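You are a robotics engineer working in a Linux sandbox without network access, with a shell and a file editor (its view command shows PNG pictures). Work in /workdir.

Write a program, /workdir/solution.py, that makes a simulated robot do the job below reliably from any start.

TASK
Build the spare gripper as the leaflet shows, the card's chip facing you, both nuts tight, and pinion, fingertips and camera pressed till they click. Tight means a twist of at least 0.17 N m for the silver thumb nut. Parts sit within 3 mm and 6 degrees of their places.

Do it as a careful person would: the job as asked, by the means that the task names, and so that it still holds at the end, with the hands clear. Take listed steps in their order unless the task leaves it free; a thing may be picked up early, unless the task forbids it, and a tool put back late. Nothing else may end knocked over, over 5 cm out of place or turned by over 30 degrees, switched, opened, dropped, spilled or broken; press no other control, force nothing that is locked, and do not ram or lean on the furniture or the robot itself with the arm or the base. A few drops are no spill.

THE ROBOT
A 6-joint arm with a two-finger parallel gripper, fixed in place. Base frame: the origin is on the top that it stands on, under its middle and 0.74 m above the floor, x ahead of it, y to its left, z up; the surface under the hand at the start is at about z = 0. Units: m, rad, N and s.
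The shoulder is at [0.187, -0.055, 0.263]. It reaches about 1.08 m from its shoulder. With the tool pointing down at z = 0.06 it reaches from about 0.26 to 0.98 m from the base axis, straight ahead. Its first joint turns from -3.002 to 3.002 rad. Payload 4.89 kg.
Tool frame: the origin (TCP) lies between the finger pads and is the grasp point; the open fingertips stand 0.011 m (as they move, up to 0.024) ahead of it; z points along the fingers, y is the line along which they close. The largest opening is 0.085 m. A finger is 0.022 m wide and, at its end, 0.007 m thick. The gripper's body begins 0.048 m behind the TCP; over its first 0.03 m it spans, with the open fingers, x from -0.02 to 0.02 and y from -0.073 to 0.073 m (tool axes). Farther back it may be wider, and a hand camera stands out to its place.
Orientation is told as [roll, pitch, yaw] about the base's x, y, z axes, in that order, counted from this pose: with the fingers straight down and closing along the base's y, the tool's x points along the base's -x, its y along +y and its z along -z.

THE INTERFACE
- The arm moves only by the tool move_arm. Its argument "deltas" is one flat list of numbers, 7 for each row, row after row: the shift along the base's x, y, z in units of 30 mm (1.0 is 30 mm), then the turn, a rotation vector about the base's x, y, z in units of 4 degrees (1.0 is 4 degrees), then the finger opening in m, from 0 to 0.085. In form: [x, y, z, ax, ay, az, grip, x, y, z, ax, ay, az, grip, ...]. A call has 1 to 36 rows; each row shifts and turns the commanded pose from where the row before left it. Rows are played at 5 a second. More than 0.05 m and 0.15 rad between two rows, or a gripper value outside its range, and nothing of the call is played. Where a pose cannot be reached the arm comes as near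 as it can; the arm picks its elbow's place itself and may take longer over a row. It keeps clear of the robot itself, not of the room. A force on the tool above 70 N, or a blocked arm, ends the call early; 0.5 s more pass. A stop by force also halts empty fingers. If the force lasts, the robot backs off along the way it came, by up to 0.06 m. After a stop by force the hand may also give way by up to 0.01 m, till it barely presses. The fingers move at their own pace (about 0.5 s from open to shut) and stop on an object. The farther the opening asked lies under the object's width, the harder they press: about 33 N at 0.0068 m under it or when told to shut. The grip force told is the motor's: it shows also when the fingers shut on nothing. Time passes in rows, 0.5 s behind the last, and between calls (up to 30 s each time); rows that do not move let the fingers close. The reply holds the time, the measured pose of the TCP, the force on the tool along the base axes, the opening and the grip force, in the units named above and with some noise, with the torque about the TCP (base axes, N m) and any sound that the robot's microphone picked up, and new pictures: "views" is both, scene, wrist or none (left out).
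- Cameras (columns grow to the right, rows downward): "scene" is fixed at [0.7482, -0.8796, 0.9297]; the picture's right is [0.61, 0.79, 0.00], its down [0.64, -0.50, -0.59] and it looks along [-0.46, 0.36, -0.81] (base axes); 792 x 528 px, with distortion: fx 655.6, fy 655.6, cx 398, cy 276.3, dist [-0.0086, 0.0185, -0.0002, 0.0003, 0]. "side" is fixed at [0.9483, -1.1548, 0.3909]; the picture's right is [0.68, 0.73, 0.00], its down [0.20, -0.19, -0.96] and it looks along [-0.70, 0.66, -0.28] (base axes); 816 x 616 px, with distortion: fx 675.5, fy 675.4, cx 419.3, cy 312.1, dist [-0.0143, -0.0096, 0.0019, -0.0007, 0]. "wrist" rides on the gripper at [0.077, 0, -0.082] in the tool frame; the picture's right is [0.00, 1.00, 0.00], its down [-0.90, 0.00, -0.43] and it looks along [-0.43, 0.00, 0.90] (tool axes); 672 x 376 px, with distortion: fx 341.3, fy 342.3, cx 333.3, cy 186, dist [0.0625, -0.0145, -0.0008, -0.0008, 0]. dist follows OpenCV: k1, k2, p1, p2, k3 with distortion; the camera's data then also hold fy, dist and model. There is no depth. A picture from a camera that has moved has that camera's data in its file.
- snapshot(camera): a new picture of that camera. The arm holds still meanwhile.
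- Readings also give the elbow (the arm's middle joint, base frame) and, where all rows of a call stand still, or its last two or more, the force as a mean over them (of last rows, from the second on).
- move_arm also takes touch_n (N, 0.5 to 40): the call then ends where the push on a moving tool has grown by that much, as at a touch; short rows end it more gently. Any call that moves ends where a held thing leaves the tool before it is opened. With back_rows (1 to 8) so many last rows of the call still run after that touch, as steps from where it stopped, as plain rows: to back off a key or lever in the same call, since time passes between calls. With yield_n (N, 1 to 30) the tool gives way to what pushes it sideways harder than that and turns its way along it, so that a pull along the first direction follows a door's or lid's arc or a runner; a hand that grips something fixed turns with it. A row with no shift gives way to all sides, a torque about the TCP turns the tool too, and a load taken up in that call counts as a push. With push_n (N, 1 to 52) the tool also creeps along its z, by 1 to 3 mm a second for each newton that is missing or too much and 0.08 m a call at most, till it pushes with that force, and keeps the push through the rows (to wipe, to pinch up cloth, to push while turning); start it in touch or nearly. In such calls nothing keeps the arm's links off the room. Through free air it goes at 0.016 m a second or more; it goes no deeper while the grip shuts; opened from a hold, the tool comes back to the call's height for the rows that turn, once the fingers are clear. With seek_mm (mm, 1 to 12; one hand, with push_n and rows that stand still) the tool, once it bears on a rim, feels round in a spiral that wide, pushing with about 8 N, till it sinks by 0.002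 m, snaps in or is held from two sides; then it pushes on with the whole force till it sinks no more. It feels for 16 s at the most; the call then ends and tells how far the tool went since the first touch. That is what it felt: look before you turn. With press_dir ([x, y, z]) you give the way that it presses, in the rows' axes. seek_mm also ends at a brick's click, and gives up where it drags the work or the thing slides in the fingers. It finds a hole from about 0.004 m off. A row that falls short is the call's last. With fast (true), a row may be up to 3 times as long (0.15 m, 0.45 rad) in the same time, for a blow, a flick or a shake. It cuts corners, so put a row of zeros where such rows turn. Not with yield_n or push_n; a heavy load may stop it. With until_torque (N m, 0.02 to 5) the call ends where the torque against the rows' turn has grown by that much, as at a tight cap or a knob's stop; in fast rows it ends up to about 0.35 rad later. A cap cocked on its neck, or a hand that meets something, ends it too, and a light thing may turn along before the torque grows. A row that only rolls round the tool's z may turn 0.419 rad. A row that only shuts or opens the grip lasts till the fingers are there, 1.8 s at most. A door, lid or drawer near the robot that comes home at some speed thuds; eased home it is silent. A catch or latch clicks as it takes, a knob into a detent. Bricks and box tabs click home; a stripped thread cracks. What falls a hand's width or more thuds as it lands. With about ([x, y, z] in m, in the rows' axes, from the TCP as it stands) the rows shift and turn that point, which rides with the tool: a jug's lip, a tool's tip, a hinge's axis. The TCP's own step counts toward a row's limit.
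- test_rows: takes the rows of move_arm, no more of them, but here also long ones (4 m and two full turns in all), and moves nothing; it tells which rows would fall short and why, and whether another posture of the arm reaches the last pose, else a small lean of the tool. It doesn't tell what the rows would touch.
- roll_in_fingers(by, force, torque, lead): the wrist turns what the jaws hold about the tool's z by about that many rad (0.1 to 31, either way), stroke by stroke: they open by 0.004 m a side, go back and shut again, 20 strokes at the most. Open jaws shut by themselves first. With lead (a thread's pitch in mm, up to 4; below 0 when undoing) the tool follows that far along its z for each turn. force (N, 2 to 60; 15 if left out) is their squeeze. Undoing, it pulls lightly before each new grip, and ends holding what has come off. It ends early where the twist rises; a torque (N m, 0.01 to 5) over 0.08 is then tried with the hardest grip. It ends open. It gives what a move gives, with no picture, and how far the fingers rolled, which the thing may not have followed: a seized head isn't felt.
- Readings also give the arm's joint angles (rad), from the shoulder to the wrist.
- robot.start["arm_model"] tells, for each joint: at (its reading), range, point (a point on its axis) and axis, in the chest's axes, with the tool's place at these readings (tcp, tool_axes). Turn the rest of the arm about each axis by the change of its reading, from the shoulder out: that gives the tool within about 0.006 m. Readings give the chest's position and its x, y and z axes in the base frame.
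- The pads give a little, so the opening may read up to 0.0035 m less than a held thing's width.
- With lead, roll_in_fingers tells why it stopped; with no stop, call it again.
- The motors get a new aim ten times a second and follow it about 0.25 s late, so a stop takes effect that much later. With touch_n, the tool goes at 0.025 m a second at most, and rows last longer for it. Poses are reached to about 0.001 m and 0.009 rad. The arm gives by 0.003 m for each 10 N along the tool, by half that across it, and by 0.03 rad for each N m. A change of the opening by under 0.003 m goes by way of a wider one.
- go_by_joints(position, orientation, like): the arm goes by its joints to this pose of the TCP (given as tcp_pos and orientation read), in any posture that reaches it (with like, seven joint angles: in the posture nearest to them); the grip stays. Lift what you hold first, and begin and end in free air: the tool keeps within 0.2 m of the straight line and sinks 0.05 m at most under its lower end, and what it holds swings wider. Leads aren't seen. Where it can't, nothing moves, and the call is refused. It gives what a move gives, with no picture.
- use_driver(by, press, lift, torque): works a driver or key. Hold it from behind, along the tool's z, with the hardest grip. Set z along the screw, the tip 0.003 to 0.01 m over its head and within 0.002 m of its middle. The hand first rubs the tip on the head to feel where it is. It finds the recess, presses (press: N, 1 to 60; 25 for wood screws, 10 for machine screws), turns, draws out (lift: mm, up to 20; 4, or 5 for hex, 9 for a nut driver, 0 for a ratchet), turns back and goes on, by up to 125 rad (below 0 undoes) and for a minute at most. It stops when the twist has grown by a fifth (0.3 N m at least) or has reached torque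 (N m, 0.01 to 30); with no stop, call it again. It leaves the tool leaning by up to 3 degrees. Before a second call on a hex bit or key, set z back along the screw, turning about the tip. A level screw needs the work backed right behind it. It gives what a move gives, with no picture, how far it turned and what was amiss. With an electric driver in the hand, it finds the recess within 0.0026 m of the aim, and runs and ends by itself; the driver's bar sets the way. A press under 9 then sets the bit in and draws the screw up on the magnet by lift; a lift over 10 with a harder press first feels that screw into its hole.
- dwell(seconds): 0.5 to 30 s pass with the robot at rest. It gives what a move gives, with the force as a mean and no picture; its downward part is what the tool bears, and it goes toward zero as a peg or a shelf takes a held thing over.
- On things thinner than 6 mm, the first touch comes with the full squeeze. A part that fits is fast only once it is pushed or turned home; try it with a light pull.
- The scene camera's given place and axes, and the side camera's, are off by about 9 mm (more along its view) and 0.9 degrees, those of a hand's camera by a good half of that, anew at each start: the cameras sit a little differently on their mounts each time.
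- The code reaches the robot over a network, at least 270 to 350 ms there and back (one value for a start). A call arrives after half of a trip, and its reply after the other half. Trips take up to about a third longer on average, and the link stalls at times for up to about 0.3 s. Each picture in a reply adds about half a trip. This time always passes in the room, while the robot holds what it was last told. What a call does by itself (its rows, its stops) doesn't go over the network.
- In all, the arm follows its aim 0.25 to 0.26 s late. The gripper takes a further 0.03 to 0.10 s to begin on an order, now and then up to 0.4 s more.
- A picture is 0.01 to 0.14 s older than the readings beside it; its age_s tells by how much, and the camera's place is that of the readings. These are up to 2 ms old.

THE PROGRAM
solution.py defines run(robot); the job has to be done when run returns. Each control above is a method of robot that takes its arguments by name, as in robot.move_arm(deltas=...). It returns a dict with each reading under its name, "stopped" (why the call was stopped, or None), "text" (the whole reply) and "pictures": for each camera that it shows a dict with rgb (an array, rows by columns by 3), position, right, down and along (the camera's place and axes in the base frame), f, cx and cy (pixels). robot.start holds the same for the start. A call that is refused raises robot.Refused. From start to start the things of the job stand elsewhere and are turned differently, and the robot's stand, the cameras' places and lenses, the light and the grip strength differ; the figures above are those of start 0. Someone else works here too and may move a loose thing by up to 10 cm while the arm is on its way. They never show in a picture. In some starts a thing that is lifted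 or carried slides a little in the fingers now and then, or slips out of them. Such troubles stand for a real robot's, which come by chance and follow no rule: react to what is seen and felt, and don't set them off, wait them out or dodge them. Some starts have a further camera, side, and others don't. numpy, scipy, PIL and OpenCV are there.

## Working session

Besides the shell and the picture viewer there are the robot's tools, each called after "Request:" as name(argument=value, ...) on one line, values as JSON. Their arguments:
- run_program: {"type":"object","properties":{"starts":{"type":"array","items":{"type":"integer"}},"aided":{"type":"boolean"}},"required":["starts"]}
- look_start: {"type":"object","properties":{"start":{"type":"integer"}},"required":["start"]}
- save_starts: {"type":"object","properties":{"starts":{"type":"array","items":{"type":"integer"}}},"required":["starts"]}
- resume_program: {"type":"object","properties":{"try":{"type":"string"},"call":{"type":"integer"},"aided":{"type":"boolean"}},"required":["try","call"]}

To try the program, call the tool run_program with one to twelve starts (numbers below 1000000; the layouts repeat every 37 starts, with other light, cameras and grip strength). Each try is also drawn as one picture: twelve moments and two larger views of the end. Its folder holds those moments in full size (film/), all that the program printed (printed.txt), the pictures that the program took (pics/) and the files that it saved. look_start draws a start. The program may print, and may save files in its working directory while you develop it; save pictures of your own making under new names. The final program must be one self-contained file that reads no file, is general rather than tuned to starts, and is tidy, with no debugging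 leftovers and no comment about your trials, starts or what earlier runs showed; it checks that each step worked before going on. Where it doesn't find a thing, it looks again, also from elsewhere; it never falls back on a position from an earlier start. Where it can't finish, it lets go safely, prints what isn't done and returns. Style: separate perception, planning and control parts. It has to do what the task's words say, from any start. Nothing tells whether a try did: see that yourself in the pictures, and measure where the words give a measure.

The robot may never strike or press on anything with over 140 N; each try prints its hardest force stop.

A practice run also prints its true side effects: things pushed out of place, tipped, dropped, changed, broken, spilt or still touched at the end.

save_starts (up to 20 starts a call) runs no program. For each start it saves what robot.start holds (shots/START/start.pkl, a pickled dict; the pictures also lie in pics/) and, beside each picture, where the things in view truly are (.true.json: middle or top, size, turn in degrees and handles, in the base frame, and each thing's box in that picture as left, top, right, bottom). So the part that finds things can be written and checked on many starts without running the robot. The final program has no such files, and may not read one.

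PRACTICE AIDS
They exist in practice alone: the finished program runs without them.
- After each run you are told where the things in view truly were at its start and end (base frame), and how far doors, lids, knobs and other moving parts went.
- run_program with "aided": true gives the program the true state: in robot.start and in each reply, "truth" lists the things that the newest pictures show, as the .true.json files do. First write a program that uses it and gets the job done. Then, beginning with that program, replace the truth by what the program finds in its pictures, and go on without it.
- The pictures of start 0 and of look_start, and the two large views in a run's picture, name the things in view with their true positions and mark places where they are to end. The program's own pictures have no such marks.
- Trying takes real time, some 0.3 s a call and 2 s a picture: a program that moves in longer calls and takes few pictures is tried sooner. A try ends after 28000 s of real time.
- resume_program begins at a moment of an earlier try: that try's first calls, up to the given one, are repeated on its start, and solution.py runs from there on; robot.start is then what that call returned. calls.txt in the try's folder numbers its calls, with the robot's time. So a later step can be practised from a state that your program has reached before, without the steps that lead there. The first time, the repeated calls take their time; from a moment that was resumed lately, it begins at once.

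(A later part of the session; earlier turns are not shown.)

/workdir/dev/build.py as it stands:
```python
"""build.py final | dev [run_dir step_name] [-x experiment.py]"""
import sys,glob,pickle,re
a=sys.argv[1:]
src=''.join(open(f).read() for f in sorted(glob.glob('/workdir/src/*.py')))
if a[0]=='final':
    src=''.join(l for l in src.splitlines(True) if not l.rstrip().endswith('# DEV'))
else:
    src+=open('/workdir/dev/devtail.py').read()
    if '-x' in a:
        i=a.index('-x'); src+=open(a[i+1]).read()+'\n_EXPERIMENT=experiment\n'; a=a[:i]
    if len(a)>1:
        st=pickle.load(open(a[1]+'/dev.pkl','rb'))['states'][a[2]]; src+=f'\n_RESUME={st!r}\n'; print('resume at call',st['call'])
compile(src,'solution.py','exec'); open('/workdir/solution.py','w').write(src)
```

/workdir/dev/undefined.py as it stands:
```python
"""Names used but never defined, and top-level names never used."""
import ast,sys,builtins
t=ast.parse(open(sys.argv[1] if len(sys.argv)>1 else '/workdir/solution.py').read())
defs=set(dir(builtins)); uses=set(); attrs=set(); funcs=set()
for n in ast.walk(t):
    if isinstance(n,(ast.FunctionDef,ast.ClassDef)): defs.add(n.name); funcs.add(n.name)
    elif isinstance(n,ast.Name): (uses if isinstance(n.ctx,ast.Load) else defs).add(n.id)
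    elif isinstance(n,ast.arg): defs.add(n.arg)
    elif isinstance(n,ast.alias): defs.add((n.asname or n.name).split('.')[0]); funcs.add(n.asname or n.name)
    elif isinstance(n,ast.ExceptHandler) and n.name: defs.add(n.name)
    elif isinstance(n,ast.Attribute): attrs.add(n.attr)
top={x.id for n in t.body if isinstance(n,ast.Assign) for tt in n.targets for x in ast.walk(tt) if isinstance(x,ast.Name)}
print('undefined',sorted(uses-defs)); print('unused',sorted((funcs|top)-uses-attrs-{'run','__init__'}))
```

```bash
cd /workdir && wc -l src/*.py && cat src/70_job.py
```

```text
   102 src/10_geometry.py
   155 src/20_shape.py
   211 src/30_kit.py
   618 src/40_perception.py
   615 src/50_planning.py
   199 src/60_arm.py
   200 src/65_lookout.py
   419 src/70_job.py
  2519 total
# ======================================================================================
# Control: the job
# ======================================================================================

MOVES_PER_STEP = 32
SEATED = 1.5 * MM  # a part that is felt to stand no higher than this is home
ENTERED = 3 * MM  # a part that has gone this far down its pin stays on it
SLIDE_ALLOWED = 1.3 * MM
OFFSETS = (0, 2.5, -2.5, 5, -5, 0, 7.5, -7.5)  # where (mm) along the pads to feel for a hole, miss after miss


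class Builder:
    """Takes the steps in their order; each is checked, and tried anew where it failed."""

    def __init__(self, robot):
        self.world = World()
        self.arm = Arm(robot, self.world)
        self.lookout = Lookout(self.arm, self.world, robot.start)
        self.tried = []  # the tool poses at which, in this step, the fingers have gone for a part
        self.misses = 0  # how often the part in the hand has failed to go in
        self.has_slid = False  # the part in the hand has moved between the pads
        self.missing = None  # where to look first for the step's part, if it has gone astray

    def build(self):
        self.lookout.survey()
        for step in STEPS:
            self.mount(step)
        self.inspect()

    def mount(self, step):
        if step.name in self.world.done: return  # DEV
        checkpoint(self, step.name)  # DEV
        self.arm.fastened, self.tried, self.misses, hindrances = False, [], 0, 0
        for _ in range(MOVES_PER_STEP):
            self.arm.wary = hindrances > 0
            try:
                if self.arm.held:
                    self.deliver(step)
                elif self.missing is not None:
                    self.find_again(step)
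                elif self.misses and step.base:
                    self.remount(step.base)
                else:
                    self.fetch(step)
            except Lost as lost:
                trace("LOST", lost.place / MM)  # DEV
                self.missing = lost.place
            except Hindered:
                trace("HINDERED", __import__("sys").exc_info()[1], self.arm.tool[:3, 3] / MM)  # DEV
                hindrances += 1
                if hindrances > 3:
                    raise
            if step.name in self.world.done:
                return
        raise Trouble(f"the {step.name} would not go into its place")

    def remount(self, name):
        """Makes sure that a mounted part is still in its place, and puts it back if it is not."""
        step = next(step for step in STEPS if step.name == name)
        self.world.done.remove(name)
        self.missing = self.world.goal(step).middle
        self.mount(step)
        self.misses = 0

    # ---- picking up

    def first_in_reach(self, stances, shunned=()):
        """The first of the stances that the arm can travel to, and that is like none of the shunned poses; or None."""
        shunned = list(shunned)
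        for stance in itertools.islice(stances, 600):
            if not any(alike(stance.tool, tool, 12 * MM, 7 * DEG) for tool in shunned):
                if self.arm.can_travel(stance.tool):
                    return stance
                shunned.append(stance.tool)
        return None

    def find_again(self, step):
        """Finds a part that has gone astray; it may have fallen into its own place."""
        if norm((self.missing - self.world.goal(step).middle)[:2]) < 0.02:
            self.accept(step, self.views_of(step))
        else:
            self.lookout.search(step.kind, self.missing)
            self.missing = None

    def fetch(self, step):
        """Picks up a part for the step."""
        arm, world = self.arm, self.world
        if not any(thing.kind is step.kind for thing in world.loose):
            self.lookout.search(step.kind, apply(world.housing.frame, (0.1, 0, 0)))
        pick = (self.first_in_reach(picks_for(arm.model, world, step), self.tried)
                or self.first_in_reach(picks_for(arm.model, world, step)))
        if pick is None:
            return self.dislodge(next(thing for thing in world.loose if thing.kind is step.kind))
        self.tried.append(pick.tool)
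        trace(step.name, "pick", pick.part.middle / MM, "w", pick.grip.width / MM, "yaw", yaw_of(pick.tool) / DEG, "lean", lean_of(pick.tool) / DEG, pick.grip.merit, pick.merit)  # DEV
        try:
            self.grasp(pick)
        except Lost:
            world.loose.remove(pick.site.part)
            raise
        world.loose.remove(pick.site.part)
        self.misses, self.has_slid = 0, False
        if step.kind in SLOTS and arm.part.is_upright:
            arm.move(shifted(arm.aim, 18 * MM * arm.part.frame[:3, 2]))
        arm.rise(picture=True)

    def dislodge(self, part):
        """Draws a part that can't be gripped into the open; one that stands in a slot is only looked at anew."""
        arm = self.arm
        if part.kind in SLOTS and part.is_upright:
            self.world.loose.remove(part)
            raise Lost(part.middle)
        drag = self.first_in_reach(drags(arm.model, self.world, part), self.tried)
        if drag is None:
            raise Trouble(f"the {part.kind.name} can't be gripped where it lies")
        trace("  DRAG", part.kind.name, part.middle / MM, drag.shift / MM, yaw_of(drag.tool) / DEG, lean_of(drag.tool) / DEG)  # DEV
        self.tried.append(drag.tool)
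        arm.travel(raised(drag.tool, 8 * MM), 0.0)
        if arm.lower(14 * MM, 3):
            arm.push(5, [shifted(arm.aim, share * drag.shift) for share in np.linspace(0, 1, 21)])
        trace("  dragged", (arm.tool - drag.tool)[:3, 3] / MM, arm.force)  # DEV
        self.world.loose.remove(part)
        self.missing = part.middle + drag.shift
        arm.rise()

    def sight(self, part, sure):
        """The part as the present picture shows it. It counts as lost if it should be seen and is not."""
        view, things = self.lookout.look(), self.world.things
        seen = refit(part, [view], things)
        mark = support(seen, [view], things, unseen=None)
        trace("  sight", (seen.middle - part.middle) / MM, mark)  # DEV
        keep("sight", view, [seen], things)  # DEV
        if mark is not None and mark < sure:
            raise Lost(part.middle)
        return seen if mark is not None and mark > 0.35 else part

    def grasp(self, pick):
        """Comes down round a part, looking at it on the way, and closes on it."""
        arm, grip = self.arm, pick.grip
        arm.travel(arm.above(pick.tool), pick.opening, picture=True)
        part = self.sight(pick.part, 0.3)
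        hover = part.corners[:, 2].max() + 0.012 - lowest(hand_at(pick.tool, pick.opening))
        for height in (hover, 0.0):
            tool = raised(part.frame @ grip.tool, height)
            if not arm.move(tool, touch_n=6, picture=height > 0) and arm.tool[2, 3] > tool[2, 3] + 1.5 * MM:
                arm.rise()
                raise Lost(part.middle)
            if height == 0:
                arm.settle(tool, within=0.7 * MM)
            part = self.sight(part, 0.15)
        arm.set_opening(0.0)
        trace("  closed", arm.opening / MM, arm.force)  # DEV
        if abs(arm.opening - grip.width) > 3.5 * MM:
            arm.set_opening(pick.opening)
            raise Lost(part.middle)
        arm.held = grip.as_seen(arm.tool, part)

    def grip_has_changed(self):
        """Checks how the part lies in the hand. If it has moved, this is noted, and the hand is clear of the work."""
        arm, before, start = self.arm, self.arm.held, self.arm.aim
        part, pivot = before.part_at(np.eye(4)), before.pivot_at(np.eye(4))
        views = [self.lookout.look_in_hand()]
        keep("hold", views[0], [part])  # DEV
        if find_slid(part, views, pivot) or (part.kind is CARD and chip_is_opposite(part, views)):
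            views = self.lookout.look_at_load()
            slid = find_slid(part, views, pivot)
            trace("  SUSPECT", part.kind.name, slid is not None)  # DEV
            for view in views: keep("load", view, [slid or part])  # DEV
            if slid:
                arm.held, self.has_slid = before.as_seen(np.eye(4), slid), True
                trace("  SLID", (inverse(arm.held.tool) @ before.tool)[:3, 3] / MM, turn_between(before.tool, arm.held.tool) / DEG, support(slid, views))  # DEV
            if part.kind is CARD and chip_is_opposite(slid or part, views):
                arm.held = arm.held.turned_round()
                trace("  card turned round")  # DEV
            if arm.held is before:
                arm.move(start, touch_n=5, picture=True)
        return arm.held is not before

    # ---- putting down

    def deliver(self, step):
        """Takes the held part to its place; where this grip doesn't allow that, to a free spot for a new grip."""
        arm = self.arm
        self.grip_has_changed()
        needs_new_grip = step.kind.stands and self.misses + self.has_slid >= (1 if step.base else 2)
        put = self.first_in_reach(puts_for(arm.model, self.world, step, arm.held, needs_new_grip))
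        if put is None:
            raise Trouble(f"the {step.kind.name} can't be put down as it is held")
        trace("  put", "goal" if put.site.step else "BENCH", put.part.frame[2, :3], "yaw", yaw_of(put.tool) / DEG, "lean", lean_of(put.tool) / DEG, put.merit)  # DEV
        arm.travel(arm.above(put.tool), picture=True)
        if self.grip_has_changed():
            return
        if put.site.step:
            self.insert(step, put)
        else:
            self.set_down(put.tool)
            raise Lost(put.part.middle)

    def set_down(self, tool):
        """Lowers the held part onto the bench, which it meets a little under this pose, and lets go."""
        arm = self.arm
        if arm.move(raised(tool, 4 * MM), touch_n=4):
            arm.lower(SET_DOWN_DROP + 8 * MM, 2)
        arm.ease()
        arm.let_go(3 * MM)
        arm.move(raised(arm.aim, 0.04), touch_n=6)

    def insert(self, step, put):
        """Lines the held part up over its place, presses it home and lets go. It stays held if it won't go in."""
        arm, world = self.arm, self.world
        foot = inverse(arm.held.tool)[:3, 3]
        slide = self.measure_slide(step.side, [self.lookout.look()]) if step.side else np.zeros(3)
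        goal = world.goal(step)
        aside = OFFSETS[self.misses % len(OFFSETS)] * MM * unit(np.cross(put.tool[:3, 1], (0, 0, 1)))
        mouth = shifted(put.tool, slide + aside + (0, 0, (step.depth + 3) * MM))
        arm.move(mouth, touch_n=5, picture=True)
        if self.grip_has_changed():
            return
        arm.settle(mouth, foot)
        arm.fastened = False
        if not self.press_home(step, goal):
            self.misses += 1
            arm.ease()
            arm.rise(picture=True)
            return
        arm.ease()
        if step.side:
            self.slide_home(step)
        arm.let_go(PUT_GAP)
        self.missing = goal.middle
        if step.fixing == "screws":
            self.tighten(step, THREAD_LENGTH)
        else:
            arm.move(raised(arm.aim, 0.06), picture=True)
        if step.kind is CARD and put.part.frame[:3, 1] @ goal.frame[:3, 1] < 0:
            world.loose.append(put.part)
            self.missing = None
        else:
            self.accept(step, [self.lookout.look()])

    def press_home(self, step, goal):
        """Lowers the held part and feels for its place. True if it has gone in, or too far to be pulled off."""
        arm = self.arm
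        seat = goal.frame[2, 3] + (THREAD_LENGTH if step.fixing == "screws" else 0.0)

        def gap():
            return lowest([arm.part]) - seat if step.kind.reversible else arm.part.frame[2, 3] - seat

        arm.lower(gap() + 3 * MM, 4)
        trace("  touch", gap() / MM, arm.force, arm.fastened)  # DEV
        for _ in range(4):
            if arm.push(8) < MM or gap() < 0.5 * MM:
                break
        trace("  push", gap() / MM, arm.force, arm.fastened)  # DEV
        if gap() > SEATED:
            arm.push(10, seek_mm=3)
            trace("  seek", gap() / MM, arm.force, arm.fastened, arm.reply["stopped"])  # DEV
        if step.fixing == "clicks" and not arm.fastened and abs(gap()) < 4 * MM:
            arm.push(14)
            trace("  harder", gap() / MM, arm.force, arm.fastened)  # DEV
        is_centred = norm((arm.part.frame - goal.frame)[:2, 3]) < 3.2 * MM
        if arm.fastened or (is_centred and -2 * SEATED < gap() < (step.depth * MM - ENTERED if step.base else SEATED)):
            return True
        views, things = [self.lookout.look()], self.world.things
        seen = find_on_seat(goal, step.depth * MM, views, things)
        trace("  by sight", (seen.frame[2, 3] - seat) / MM, support(seen, views, things), support(arm.part, views, things))  # DEV
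        keep("pressed", views[0], [seen], things)  # DEV
        is_low = abs(seen.frame[2, 3] - seat) < max(2.5, 0.25 * step.depth) * MM
        return is_low and support(seen, views, things) > max(0.55, support(arm.part, views, things) - 0.1)

    def upright_hand(self, step, height, opening):
        """The upright tool pose on the axis of the step's part, with the fingertips this high over its foot."""
        foot = self.world.goal(step).frame[:3, 3]
        return tool_pose(foot + (0, 0, height + fingertip_lead(opening)), yaw_of(self.arm.aim))

    def tighten(self, step, height):
        """Screws down a nut that stands so high over its seat, till it is tight."""
        arm, width = self.arm, np.ptp(NUT.shape.corners[:, 0])
        seated = self.upright_hand(step, 8 * MM, width)
        tool = raised(seated, height)
        if lean_of(arm.aim) > 3 * DEG or norm(arm.aim[:3, 3] - tool[:3, 3]) > 0.012:
            arm.travel(raised(tool, 0.025), width + 10 * MM)
        arm.move(tool, touch_n=6)
        arm.settle(tool)
        for _ in range(8):
            arm.screw(25, NUT_TORQUE, THREAD_PITCH_MM)
            height = arm.tool[2, 3] - seated[2, 3]
            trace("  screw", (arm.tool - seated)[:3, 3] / MM, arm.force, arm.reply["stopped"])  # DEV
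            if arm.fastened and height > 3 * MM:
                arm.screw(-np.pi, NUT_TORQUE, -THREAD_PITCH_MM)
            elif arm.fastened or height < -3 * MM:
                break
        arm.move(raised(arm.aim, 0.06), picture=True)

    def press_on(self, step):
        """Presses a part with the shut fingers till it clicks."""
        arm = self.arm
        arm.travel(self.upright_hand(step, step.kind.shape.high[2] + 0.015, 0.0), 0.0)
        arm.lower(0.02, 4)
        for force in (15, 25, 35):
            if not arm.fastened:
                arm.push(force)
                trace("  PRESS", force, arm.tool[2, 3] / MM, arm.fastened)  # DEV
        arm.rise()
        if not arm.fastened:
            raise Trouble(f"the {step.name} does not click")

    # ---- checking

    def views_of(self, step):
        return self.lookout.look_round(self.world.goal(step).middle, leans=(0, 15 * DEG))

    def accept(self, step, views):
        """Counts the step as done if its part is seen in its place; else fastens it, or finds where it is."""
        world = self.world
        if step.side and len(views) > 1:
            self.measure_slide(step.side, views)
        goal, things = world.goal(step), world.things
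        part = find_on_seat(goal, step.depth * MM, views, things)
        mark, height = support(part, views, things), part.frame[2, 3] - goal.frame[2, 3]
        trace("  placed", (part.frame - goal.frame)[:3, 3] / MM, mark, len(views), self.arm.fastened)  # DEV
        for view in views: keep("placed", view, [part], things)  # DEV
        if len(views) == 1 and (mark < 0.45 or height > 2 * MM):
            return
        if mark < 0.35:
            self.lookout.search(step.kind, goal.middle)
        elif step.fixing == "clicks" and not self.arm.fastened and height < step.depth * MM - ENTERED / 2:
            return self.press_on(step)
        elif step.fixing == "screws" and not self.arm.fastened and height < THREAD_LENGTH + 2 * MM:
            return self.tighten(step, height)
        elif step.kind is CARD and chip_is_opposite(part, views, things):
            world.loose.append(part.at(part.frame @ upright(0, 0, 0, np.pi)))
        elif height > 2.5 * MM:
            world.loose.append(part)
        else:
            world.done.append(step.name)
        self.missing = None

    def measure_slide(self, side, views):
        """Notes how far a rack has slid, from what the views show of it and its parts. Returns the change."""
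        world, shifts = self.world, []
        things, along = world.things, world.housing.frame[:3, 1]
        for part in world.mounted(side)[:2]:
            pivot = shifted(world.housing.frame, part.middle - world.housing.frame[:3, 3])
            seen = fit(part, views, things, ON_ITS_RUNNER, pivot, reaches=(8, 4, 2, 1.5))
            if support(seen, views, things) > 0.45:
                shifts.append((seen.middle - part.middle) @ along)
        change = np.mean(shifts) if shifts else 0.0
        world.slides[side] += change
        trace("  slide", side, np.array(shifts) / MM, world.slides[side] / MM)  # DEV
        return change * along

    def slide_home(self, step):
        """Moves the held part, and the rack that it slides with, along the runner to its place."""
        arm, world = self.arm, self.world
        world.slides[step.side] = 0.0
        along = world.housing.frame[:3, 1]
        for _ in range(5):
            way = (world.goal(step).middle - arm.part.middle) @ along
            if abs(way) < 0.4 * MM:
                break
            arm.play([shifted(arm.aim, 0.75 * np.clip(way, -2 * MM, 2 * MM) * along)], touch_n=6)
        world.slides[step.side] = (arm.part.middle - world.goal(step).middle) @ along
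        trace("  slid home", way / MM, arm.force)  # DEV

    def inspect(self):
        """Looks the gripper over, and sets right a rack that has slid."""
        world = self.world
        checkpoint(self, "inspect")  # DEV
        for attempt in range(3):
            views = self.lookout.look_round(apply(world.housing.frame, (0, 0, 0.1)), 0.24, (-10 * DEG, 0))
            for side in world.slides:
                self.measure_slide(side, views)
            astray = [step for step in STEPS if step.kind is TIP and abs(world.slides[step.side]) > SLIDE_ALLOWED]
            for view in views: keep("inspect", view, world.things)  # DEV
            if not astray or attempt == 2:
                break
            for step in astray:
                self.nudge(step)
        things = world.things
        for step in (step for step in STEPS if step.kind is not RACK):  # a rack is hidden, but its finger stands on it
            if support(fit(world.goal(step), views, things, ON_ITS_SEAT), views, things, unseen=1.0) < 0.25:
                world.done.remove(step.name)
        trace("inspect", [f"{t.kind.name[:4]}{support(fit(t, views, world.things, ON_ITS_SEAT), views, world.things, -1):.2f}" for t in world.mounted()])  # DEV

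    def nudge(self, step):
        """Takes hold of a mounted part and slides it, with its rack, to its place."""
        arm, world = self.arm, self.world
        site = targets(world, step)[0]
        for pick in itertools.islice(transfers(arm.model, world, [site.part], site, FIRM), 1):
            self.grasp(pick)
            self.slide_home(step)
            arm.let_go(PUT_GAP)
            arm.rise()

    def leave(self):
        """Puts down what is still in the hand, and takes the hand away from the work."""
        arm, world = self.arm, self.world
        if arm.held:
            step = next(step for step in STEPS if step.name not in world.done)
            put = self.first_in_reach(puts_for(arm.model, world, step, arm.held, only_on_bench=True))
            tool = put.tool if put else shifted(arm.aim, np.r_[world.free_spot(), 0] - arm.part.middle)
            tool = raised(tool, max(0.0, SET_DOWN_DROP - lowest(arm.carried(tool))))
            arm.travel(arm.above(tool))
            self.set_down(tool)
        if world.housing:
            arm.travel(tool_pose(apply(world.housing.frame, (0.12, 0, 0.28)), yaw_of(arm.aim)))


def run(robot):
    builder = Builder(robot)
    for part_of_job in (builder.build, builder.leave):
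        try:
            part_of_job()
        except Exception as trouble:  # whatever has gone wrong, the hand is to let go and get clear
            trace(__import__("traceback").format_exc())  # DEV
            print("Stopped:", trouble)
    undone = [step.name for step in STEPS if step.name not in builder.world.done]
    print("Not done: " + ", ".join(undone) if undone else "The gripper is built.")
```

```bash
cd /workdir; python3 dev/build.py final && python3 dev/undefined.py && sed -n 1,470p solution.py
```

```text
undefined []
unused []
"""Builds the spare gripper as its leaflet shows.

The file has five parts: geometry, the shapes of the kit, perception, planning and control.
Lengths are in metres and angles in radians, except in the drawings of the shapes (millimetres).
A pose is a 4 x 4 matrix.
"""
import heapq
import itertools
import re
from dataclasses import dataclass, field, replace
from functools import cached_property, lru_cache, partial

import cv2
import numpy as np
from scipy.spatial import ConvexHull
from scipy.spatial.distance import cdist
from scipy.spatial.transform import Rotation

# ======================================================================================
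# Geometry
# ======================================================================================

MM = 1e-3
DEG = np.pi / 180


def pose(position=(0, 0, 0), turn=(0, 0, 0)):
    """The pose with this position and this rotation vector."""
    result = np.eye(4)
    result[:3, :3] = cv2.Rodrigues(np.array(turn, float))[0]
    result[:3, 3] = position
    return result


def upright(x, y, z=0.0, yaw=0.0):
    return pose((x, y, z), (0, 0, yaw))


def inverse(frame):
    result = np.eye(4)
    result[:3, :3] = frame[:3, :3].T
    result[:3, 3] = -frame[:3, :3].T @ frame[:3, 3]
    return result


def apply(frame, points):
    return np.asarray(points, float) @ frame[:3, :3].T + frame[:3, 3]


def shifted(frame, shift):
    result = frame.copy()
    result[:3, 3] += shift
    return result


def raised(frame, height):
    return shifted(frame, (0, 0, height))


def turn_between(start, end):
    """The rotation vector, in the outer axes, that takes one pose's axes to another's."""
    return Rotation.from_matrix(end[:3, :3] @ start[:3, :3].T).as_rotvec()


def alike(first, second, way, turn):
    return norm(first[:3, 3] - second[:3, 3]) < way and norm(turn_between(first, second)) < turn


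def yaw_of(frame):
    return float(np.arctan2(-frame[0, 1], frame[1, 1]))


def slant_of(frame):
    """How far a thing's z is from pointing up."""
    return float(np.arccos(np.clip(frame[2, 2], -1, 1)))


def lean_of(tool):
    """How far the fingers are from pointing down."""
    return np.pi - slant_of(tool)


def wrap(angle, period=2 * np.pi):
    return (angle + period / 2) % period - period / 2


def norm(vectors):
    return np.sqrt(np.einsum("...k,...k", vectors, vectors))


def unit(vectors):
    return vectors / np.maximum(norm(vectors)[..., None], 1e-12)


FINGERS_DOWN = pose(turn=(0, np.pi, 0))


def tool_pose(position, yaw=0.0, pitch=0.0):
    """Fingers down, closing along the base's y at yaw 0; pitch leans them about that line."""
    return upright(*position, yaw) @ pose(turn=(0, pitch, 0)) @ FINGERS_DOWN


# ======================================================================================
# Shapes: unions of convex solids, with the edges that a camera can see of them
# ======================================================================================

@dataclass
class Solid:
    corners: np.ndarray
    colour: str
    edges: list = field(default_factory=list)
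    cylinder: tuple = None

    def planes(self):
        return np.unique(np.round(ConvexHull(self.corners).equations, 7), axis=0)


def loft(lower, upper, colour):
    """The solid between two polygons whose corners correspond."""
    lower, upper = np.array(lower, float) * MM, np.array(upper, float) * MM
    edges = []
    for i in range(len(lower)):
        edges += [(lower[i - 1], lower[i]), (upper[i - 1], upper[i]), (lower[i], upper[i])]
    return Solid(np.vstack([lower, upper]), colour, edges)


def rectangle(x, y, length, width, z):
    return [(x + a * length / 2, y + b * width / 2, z) for a, b in ((-1, -1), (1, -1), (1, 1), (-1, 1))]


def box(x, y, length, width, bottom, top, colour):
    return loft(rectangle(x, y, length, width, bottom), rectangle(x, y, length, width, top), colour)


def circle(x, y, diameter, z, sides=16):
    angles = (np.arange(sides) + 0.5) * 2 * np.pi / sides
    return np.c_[x + diameter / 2 * np.cos(angles), y + diameter / 2 * np.sin(angles), np.full(sides, z)]


def cylinder(x, y, diameter, bottom, top, colour):
    corners = np.vstack([circle(x, y, diameter, bottom), circle(x, y, diameter, top)])
    return Solid(corners * MM, colour, cylinder=tuple(np.array([x, y, diameter / 2, bottom, top]) * MM))


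class Shape:
    """Solids, and outlines on their faces (the rims of holes), sampled for matching with pictures."""

    def __init__(self, solids, outlines=(), spacing=1.5):
        self.solids = solids
        self.spacing = spacing * MM
        self.corners = np.vstack([solid.corners for solid in solids])
        self.low, self.high = self.corners.min(0), self.corners.max(0)
        self.middle = (self.low + self.high) / 2
        self.radius = norm(self.corners - self.middle).max()
        self._stack_planes()
        self._sample_edges([np.array(outline, float) * MM for outline in outlines])

    def _stack_planes(self):
        planes = [solid.planes() for solid in self.solids]
        self.planes = np.zeros((len(planes), max(map(len, planes)), 4), np.float32)
        self.planes[:, :, 3] = -1
        for i, rows in enumerate(planes):
            self.planes[i, :len(rows)] = rows

    def _steps(self, length, least=1):
        count = max(least, int(length / self.spacing))
        return (np.arange(count) + 0.5) / count

    def _line(self, start, end):
        along = self._steps(norm(end - start))[:, None]
        return np.c_[start + along * (end - start), np.tile(unit(end - start), (len(along), 1))]

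    def _ring(self, x, y, radius, z):
        angles = self._steps(2 * np.pi * radius, 12) * 2 * np.pi
        cos, sin, zero = np.cos(angles), np.sin(angles), 0 * angles
        return np.c_[x + radius * cos, y + radius * sin, z + zero, -sin, cos, zero]

    def _sample_edges(self, outlines):
        samples = [self._line(outline[i - 1], outline[i]) for outline in outlines for i in range(len(outline))]
        flanks = []
        for solid in self.solids:
            for start, end in solid.edges:
                line = self._line(start, end)
                samples.append(line[self._is_crease(line[:, :3], line[:, 3:])])
            if solid.cylinder:
                x, y, radius, bottom, top = solid.cylinder
                samples += [self._ring(x, y, radius, z) for z in (bottom, top)]
                heights = bottom + self._steps(top - bottom) * (top - bottom)
                flanks += [(x, y, z, side * radius) for z in heights for side in (-1, 1)]
        self.edge_points, self.edge_tangents = np.hsplit(np.vstack(samples), 2)
        self.flanks = np.array(flanks).reshape(-1, 4)
        self.surface_points = np.vstack([self.corners, self.edge_points, self.flanks[::4, :3]])
        self.sparse_points = np.vstack([self.corners, self.edge_points[::max(1, round(6 * MM / self.spacing))]])

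    @cached_property
    def centre(self):
        """Its centre of mass."""
        volumes = [ConvexHull(solid.corners).volume for solid in self.solids]
        return np.average([solid.corners.mean(0) for solid in self.solids], axis=0, weights=volumes)

    def steady_faces(self, jolt=9 * DEG):
        """The planes of its hull on which it stays lying, even when it is tipped by the jolt."""
        planes = ConvexHull(self.corners).equations
        normals, offsets = planes[:, :3], planes[:, 3]
        depths = -(normals @ self.centre + offsets)[:, None]
        sines = np.sqrt(np.maximum(0, 1 - (normals @ normals.T) ** 2))
        overhangs = (self.centre + depths * normals) @ normals.T + offsets + np.tan(jolt) * depths * sines
        return planes[overhangs.max(1) < 1e-6]

    def _heights(self, points):
        """The height of each point over each face of each solid."""
        normals = self.planes[:, :, :3].reshape(-1, 3)
        heights = points.astype(np.float32) @ normals.T
        return heights.reshape((len(points),) + self.planes.shape[:2]) + self.planes[:, :, 3]

    def distance(self, points):
        """How far, at least, each point lies outside the shape (below zero: inside)."""
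        return self._heights(points).max(2).min(1)

    def _is_crease(self, points, tangents):
        """False where an edge is buried or runs flush between two solids."""
        first = unit(np.cross(tangents, (0.31, 0.52, 0.8)))
        second = np.cross(tangents, first)
        angles = (np.arange(36) * np.pi / 18)[:, None, None]
        probes = points + 0.2 * MM * (np.cos(angles) * first + np.sin(angles) * second)
        inside = (self.distance(probes.reshape(-1, 3)) < 0).reshape(36, -1).sum(0)
        return (abs(inside - 18) > 1) & (inside < 35)

    def _passages(self, points, ends, margin):
        """Where lines from the points (0) through the ends (1) enter and leave each solid, grown by the margin."""
        start = self._heights(points) - np.float32(margin)
        rate = self._heights(ends) - np.float32(margin) - start
        crossing = -start / np.where(abs(rate) < 1e-9, np.float32(1e-9), rate)
        return np.where(rate <= -1e-9, crossing, 0).max(2), np.where(rate > -1e-9, crossing, 1).min(2)

    def hides(self, points, eye, margin=-0.15 * MM):
        """Which of the points the shape, grown by the margin, hides from the eye (all in its frame)."""
        enter, leave = self._passages(points, eye[None], margin)
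        return (np.maximum(enter, 0) < np.minimum(leave, 1)).any(1)

    def way_out(self, points, direction, margin):
        """How far the points must go in a direction till the shape, grown by the margin, lies behind them all."""
        enter, leave = self._passages(points, points + direction, margin)
        return float(leave[np.maximum(enter, 0) < leave].max(initial=0.0))

    def edges(self, eye):
        """Points and tangents of all edges, with the cylinders' flanks as the eye sees them."""
        centres, radii = self.flanks[:, :3], self.flanks[:, 3:]
        toward = (eye - centres) * (1, 1, 0)
        reach = np.maximum(norm(toward)[:, None], abs(radii) + 1e-6)
        toward = toward / reach
        across = np.cross((0, 0, 1), toward)
        flanks = centres + radii ** 2 / reach * toward + radii * np.sqrt(1 - (radii / reach) ** 2) * across
        upward = np.tile((0.0, 0.0, 1.0), (len(flanks), 1))
        return np.vstack([self.edge_points, flanks]), np.vstack([self.edge_tangents, upward])


# ======================================================================================
# The kit: each thing stands on z = 0 of its own frame, as it does on the bench
# ======================================================================================

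@dataclass(eq=False)
class Kind:
    name: str
    shape: Shape
    colour: str
    period: float  # the turn about its z after which it is the same again; 0 for a round thing
    reversible: bool = False  # the same when upside down
    stands: bool = True  # steady when set upright on the bench
    tinted: float = 0.6  # the share of its edges that should border on its colour

    @cached_property
    def rests(self):
        """The ways in which it can lie on a level plane through the origin; the first is upright."""
        downs = [(1, 0, 0)]
        downs += [(0, 1, 0)] if self.period > 0 else []
        downs += [(-1, 0, 0), (0, -1, 0)] if self.period > np.pi else []
        downs += [] if self.reversible else [(0, 0, 1)]
        faces = self.shape.steady_faces()
        found = [np.eye(4)]
        for down in downs:
            face = faces[np.argmax(faces[:, :3] @ down)]
            if face[:3] @ down > 0.8:
                turn = Rotation.align_vectors([(0, 0, -1)], [face[:3]])[0]
                found.append(pose((0, 0, -face[3]), turn.as_rotvec()))
        return found

    @cached_property
    def turns(self):
        """Rotation matrices, about 15 degrees apart, for all the ways in which it can be turned."""
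        step, angles = 15 * DEG, []
        for tilt in np.arange(0, (np.pi / 2 if self.reversible else np.pi) + 0.01, step):
            yaws = np.linspace(0, 2 * np.pi, max(1, round(2 * np.pi * np.sin(tilt) / step)), endpoint=False)
            angles += [(spin - yaw, tilt, yaw) for yaw in yaws for spin in np.arange(0, abs(self.period - 0.01), step)]
        return Rotation.from_euler("zyz", angles).as_matrix()


@dataclass(eq=False)
class Thing:
    kind: Kind
    frame: np.ndarray

    @property
    def middle(self):
        return apply(self.frame, self.kind.shape.middle)

    @property
    def corners(self):
        return apply(self.frame, self.kind.shape.corners)

    @property
    def is_upright(self):
        return slant_of(self.frame) < 20 * DEG

    def at(self, frame):
        return Thing(self.kind, frame)

    def distance(self, points):
        return self.kind.shape.distance(apply(inverse(self.frame), points))

    def apart_from(self, things):
        """The things, without this one or another estimate of it."""
        return [other for other in things if other.kind is not self.kind or norm(other.middle - self.middle) > 7 * MM]


def draw_housing():
    """x points to the front, y along the racks."""
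    solids = [box(0, 0, 97.1, 138.4, 0, 7.3, "silver"), box(3, 0, 130, 47.8, 26.6, 33.2, "dark"),
              cylinder(0, 0, 33, 33.2, 43.3, "dark"), box(56.2, 0, 18.4, 30.5, 33.2, 51.5, "dark"),
              box(-54, 0, 10, 44.9, 33.2, 48.45, "dark")]
    for side in (-1, 1):
        solids += [box(0, side * 59.05, 55.6, 73.5, 26.1, 61.5, "dark"),
                   box(side * 30.9, side * 35, 21.8, 21.6, 46.3, 61.5, "dark"),
                   box(0, side * 44, 24.7, 7.2, 61.5, 65.3, "dark"),
                   cylinder(0, side * 30, 5.5, 61.5, 92.75, "silver"),
                   cylinder(0, side * 87, 4.6, 61.5, 72, "silver"),
                   cylinder(side * 32, side * 35, 4.6, 61.5, 72, "silver")]
        for end in (-1, 1):
            solids += [cylinder(end * 40.3, side * 59.9, 9.3, 7.3, 11.9, "silver"),
                       box(end * 25.9, side * 64.05, 3.8, 27.5, 61.5, 65.4, "dark")]
    mouths = [circle(0, 0, 26.1, 43.3, 32), rectangle(56.2, 0, 9.5, 20.75, 51.5), rectangle(-54, 0, 2.5, 36.9, 48.45)]
    return Shape(solids, mouths, spacing=2.5)


def draw_sleeve(diameter, height, bore, colour):
    return Shape([cylinder(0, 0, diameter, 0, height, colour)], [circle(0, 0, bore, z) for z in (0, height)], 1.0)


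def draw_motor():
    return Shape([cylinder(0, 0, 24.6, 0, 15.5, "silver"), cylinder(0, 0, 24.6, 15.5, 27.5, "brass"),
                  cylinder(0, 0, 3.8, 27.5, 36.3, "silver")])


def draw_pinion():
    """The tips of its teeth, their roots and its bore."""
    rings = [circle(0, 0, diameter, z, sides) for diameter, sides in ((21.5, 32), (4.1, 16)) for z in (0, 8.9)]
    return Shape([cylinder(0, 0, 25.3, 0, 8.9, "brass")], rings, 1.0)


def draw_rack():
    return Shape([box(-57, -0.2, 19.85, 34.4, 0, 14.6, "white"), box(9.9, -12.6, 113.9, 9.65, 0, 9.6, "white"),
                  box(-56.9, 5.5, 11.6, 11.3, 14.6, 30.6, "white")])


def draw_cover():
    holes = [circle(x, 0, 7.2, z) for x in (-30, 30) for z in (0, 7.7)]
    return Shape([box(0, 0, 91.7, 55.7, 0, 7.7, "teal")], holes, spacing=2.0)


def draw_nut():
    return Shape([cylinder(0, 0, 13.6, 0, 6.6, "silver"), cylinder(0, 0, 23.9, 6.6, 16.8, "silver")],
                 [circle(0, 0, 9.65, 16.8), circle(0, 0, 7.2, 0)], spacing=1.2)


def draw_bracket():
    return Shape([box(0, 0, 19.7, 7.8, 0, 59.2, "silver"), box(0, 0, 27.5, 17, 59.2, 63.4, "silver"),
                  box(0, 0, 15.4, 7.8, 63.4, 72.6, "silver")])


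def draw_card():
    """The chip is on the side of -y."""
    return Shape([box(0, 0, 35.8, 1.6, 0, 45.7, "green"), box(0, -1.5, 14, 1.4, 16.4, 30.2, "dark")])


def draw_finger():
    """It leans toward +x."""
    profile = [(-15, 17), (5, 17), (14.85, 46.2), (14.85, 59.35), (-1.1, 59.35)]
    arm = loft(*([(x, y, z) for x, z in profile] for y in (-9.75, 9.75)), "orange")
    return Shape([box(-5, 0, 19.9, 19.5, 0, 17, "orange"), arm, box(6.95, 0, 7.6, 13.4, 59.35, 72.6, "orange")],
                 [rectangle(-5, 0, 12.6, 12.6, 0)])


def draw_fingertip():
    mouth, seam = rectangle(0, 0, 8.6, 14.6, 0), rectangle(0, 0, 15.7, 21.9, 14)
    return Shape([box(0, 0, 15.7, 21.9, 0, 23.15, "dark")], [mouth, seam], spacing=1.2)


def draw_camera():
    lenses = [cylinder(x, 0, 12.3, 27, 29, "silver") for x in (-10, 10)]
    return Shape([box(0, 0, 31.8, 23.4, 0, 10.6, "dark"), box(0, 0, 40.3, 23.4, 10.6, 27, "dark")] + lenses,
                 [rectangle(0, 0, 16.6, 8.6, 0)])


def draw_holder():
    return Shape([box(0, 0, 140, 50, 0, 7.7, "wood"), box(-35, 0, 48.5, 12.1, 7.7, 23.5, "wood"),
                  box(40, 0, 32, 20, 7.7, 23.5, "wood")], spacing=2.0)


def draw_leaflet():
    """It leans back from its lower edge, toward -x."""
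    profile = [(0, 0), (-150.5, 260.7), (-152.6, 259.5), (-2.8, 0)]
    return Shape([loft(*([(x, y, z) for x, z in profile] for y in (-211, 211)), "paper")], spacing=8.0)


def draw_base_plate():
    """The plate that the arm stands on, with the room that the robot keeps round it."""
    return Shape([box(20, -45, 270, 350, 66, 105, "dark")], spacing=4.0)


def draw_palm():
    """The robot's own palm, camera and wrist flange, in the tool's frame."""
    return Shape([box(0, 0, 40, 60, -72, -62, "dark"), box(0, 0, 75, 85, -150, -72, "dark"),
                  box(62, 0, 66, 34, -130, -72, "dark"), box(-50, 0, 30, 40, -140, -95, "dark")], spacing=6.0)


@lru_cache(maxsize=None)
def jaws_at(opening_mm):
    """The robot's own fingers and their links, in the tool's frame."""
    pad, tip = opening_mm / 2, fingertip_lead(opening_mm * MM) / MM
    links = [((22, pad, pad + 7.5, tip), (22, pad, pad + 7.5, tip - 38)),
             ((15, pad + 6, pad + 13, tip - 4), (27, pad + 2, pad + 32, tip - 48)),
             ((39, pad + 1, pad + 14, tip - 39), (39, 6, 20, -78)),
             ((27, pad + 18, pad + 32, tip - 48), (27, 50, 69, -62 - 0.3 * opening_mm))]
    solids = [loft(*(rectangle(0, side * (inner + outer) / 2, width, outer - inner, z)
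                     for width, inner, outer, z in ends), "dark") for ends in links for side in (-1, 1)]
    return Kind("jaws", Shape(solids, spacing=3.0), "dark", np.pi)


def fingertip_lead(opening):
    """How far the fingertips stand ahead of the TCP: each finger swings on a link."""
    return float(np.sqrt(0.0575 ** 2 - (opening / 2 - 0.0057) ** 2) - 0.033)


PALM = Kind("palm", draw_palm(), "dark", 2 * np.pi)
BASE_PLATE = Kind("base plate", draw_base_plate(), "dark", 2 * np.pi)
LEAFLET = Kind("leaflet", draw_leaflet(), "paper", 2 * np.pi)
HOUSING = Kind("housing", draw_housing(), "dark", 2 * np.pi)
HOLDER = Kind("holder", draw_holder(), "wood", 2 * np.pi)
MOTOR = Kind("motor", draw_motor(), "brass", 0, tinted=0.35)
PINION = Kind("pinion", draw_pinion(), "brass", 0, reversible=True)
SPACER = Kind("spacer", draw_sleeve(13.7, 11.4, 6.75, "blue"), "blue", 0, reversible=True)
ROLLER = Kind("roller", draw_sleeve(15.6, 8.3, 6.07, "silver"), "silver", 0, reversible=True)
STOP = Kind("end stop", draw_sleeve(13.85, 13.2, 5.75, "red"), "red", 0, reversible=True)
RACK = Kind("rack", draw_rack(), "white", 2 * np.pi)
COVER = Kind("cover", draw_cover(), "teal", np.pi, reversible=True)
NUT = Kind("thumb nut", draw_nut(), "silver", 0)
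BRACKET = Kind("bracket", draw_bracket(), "silver", np.pi, stands=False)
CARD = Kind("card", draw_card(), "green", 2 * np.pi, stands=False)
FINGER = Kind("finger", draw_finger(), "orange", 2 * np.pi)
TIP = Kind("fingertip", draw_fingertip(), "dark", np.pi)
CAMERA = Kind("camera", draw_camera(), "dark", np.pi)
SLOTS = {CARD: (-35, 0, 8), BRACKET: (40, 0, 8)}  # where they stand in the holder


def in_slot(holder, kind):
    return Thing(kind, holder.frame @ pose(np.array(SLOTS[kind]) * MM))


# ======================================================================================
# Perception: things are found by their colours and edges, then fitted to the edges
```

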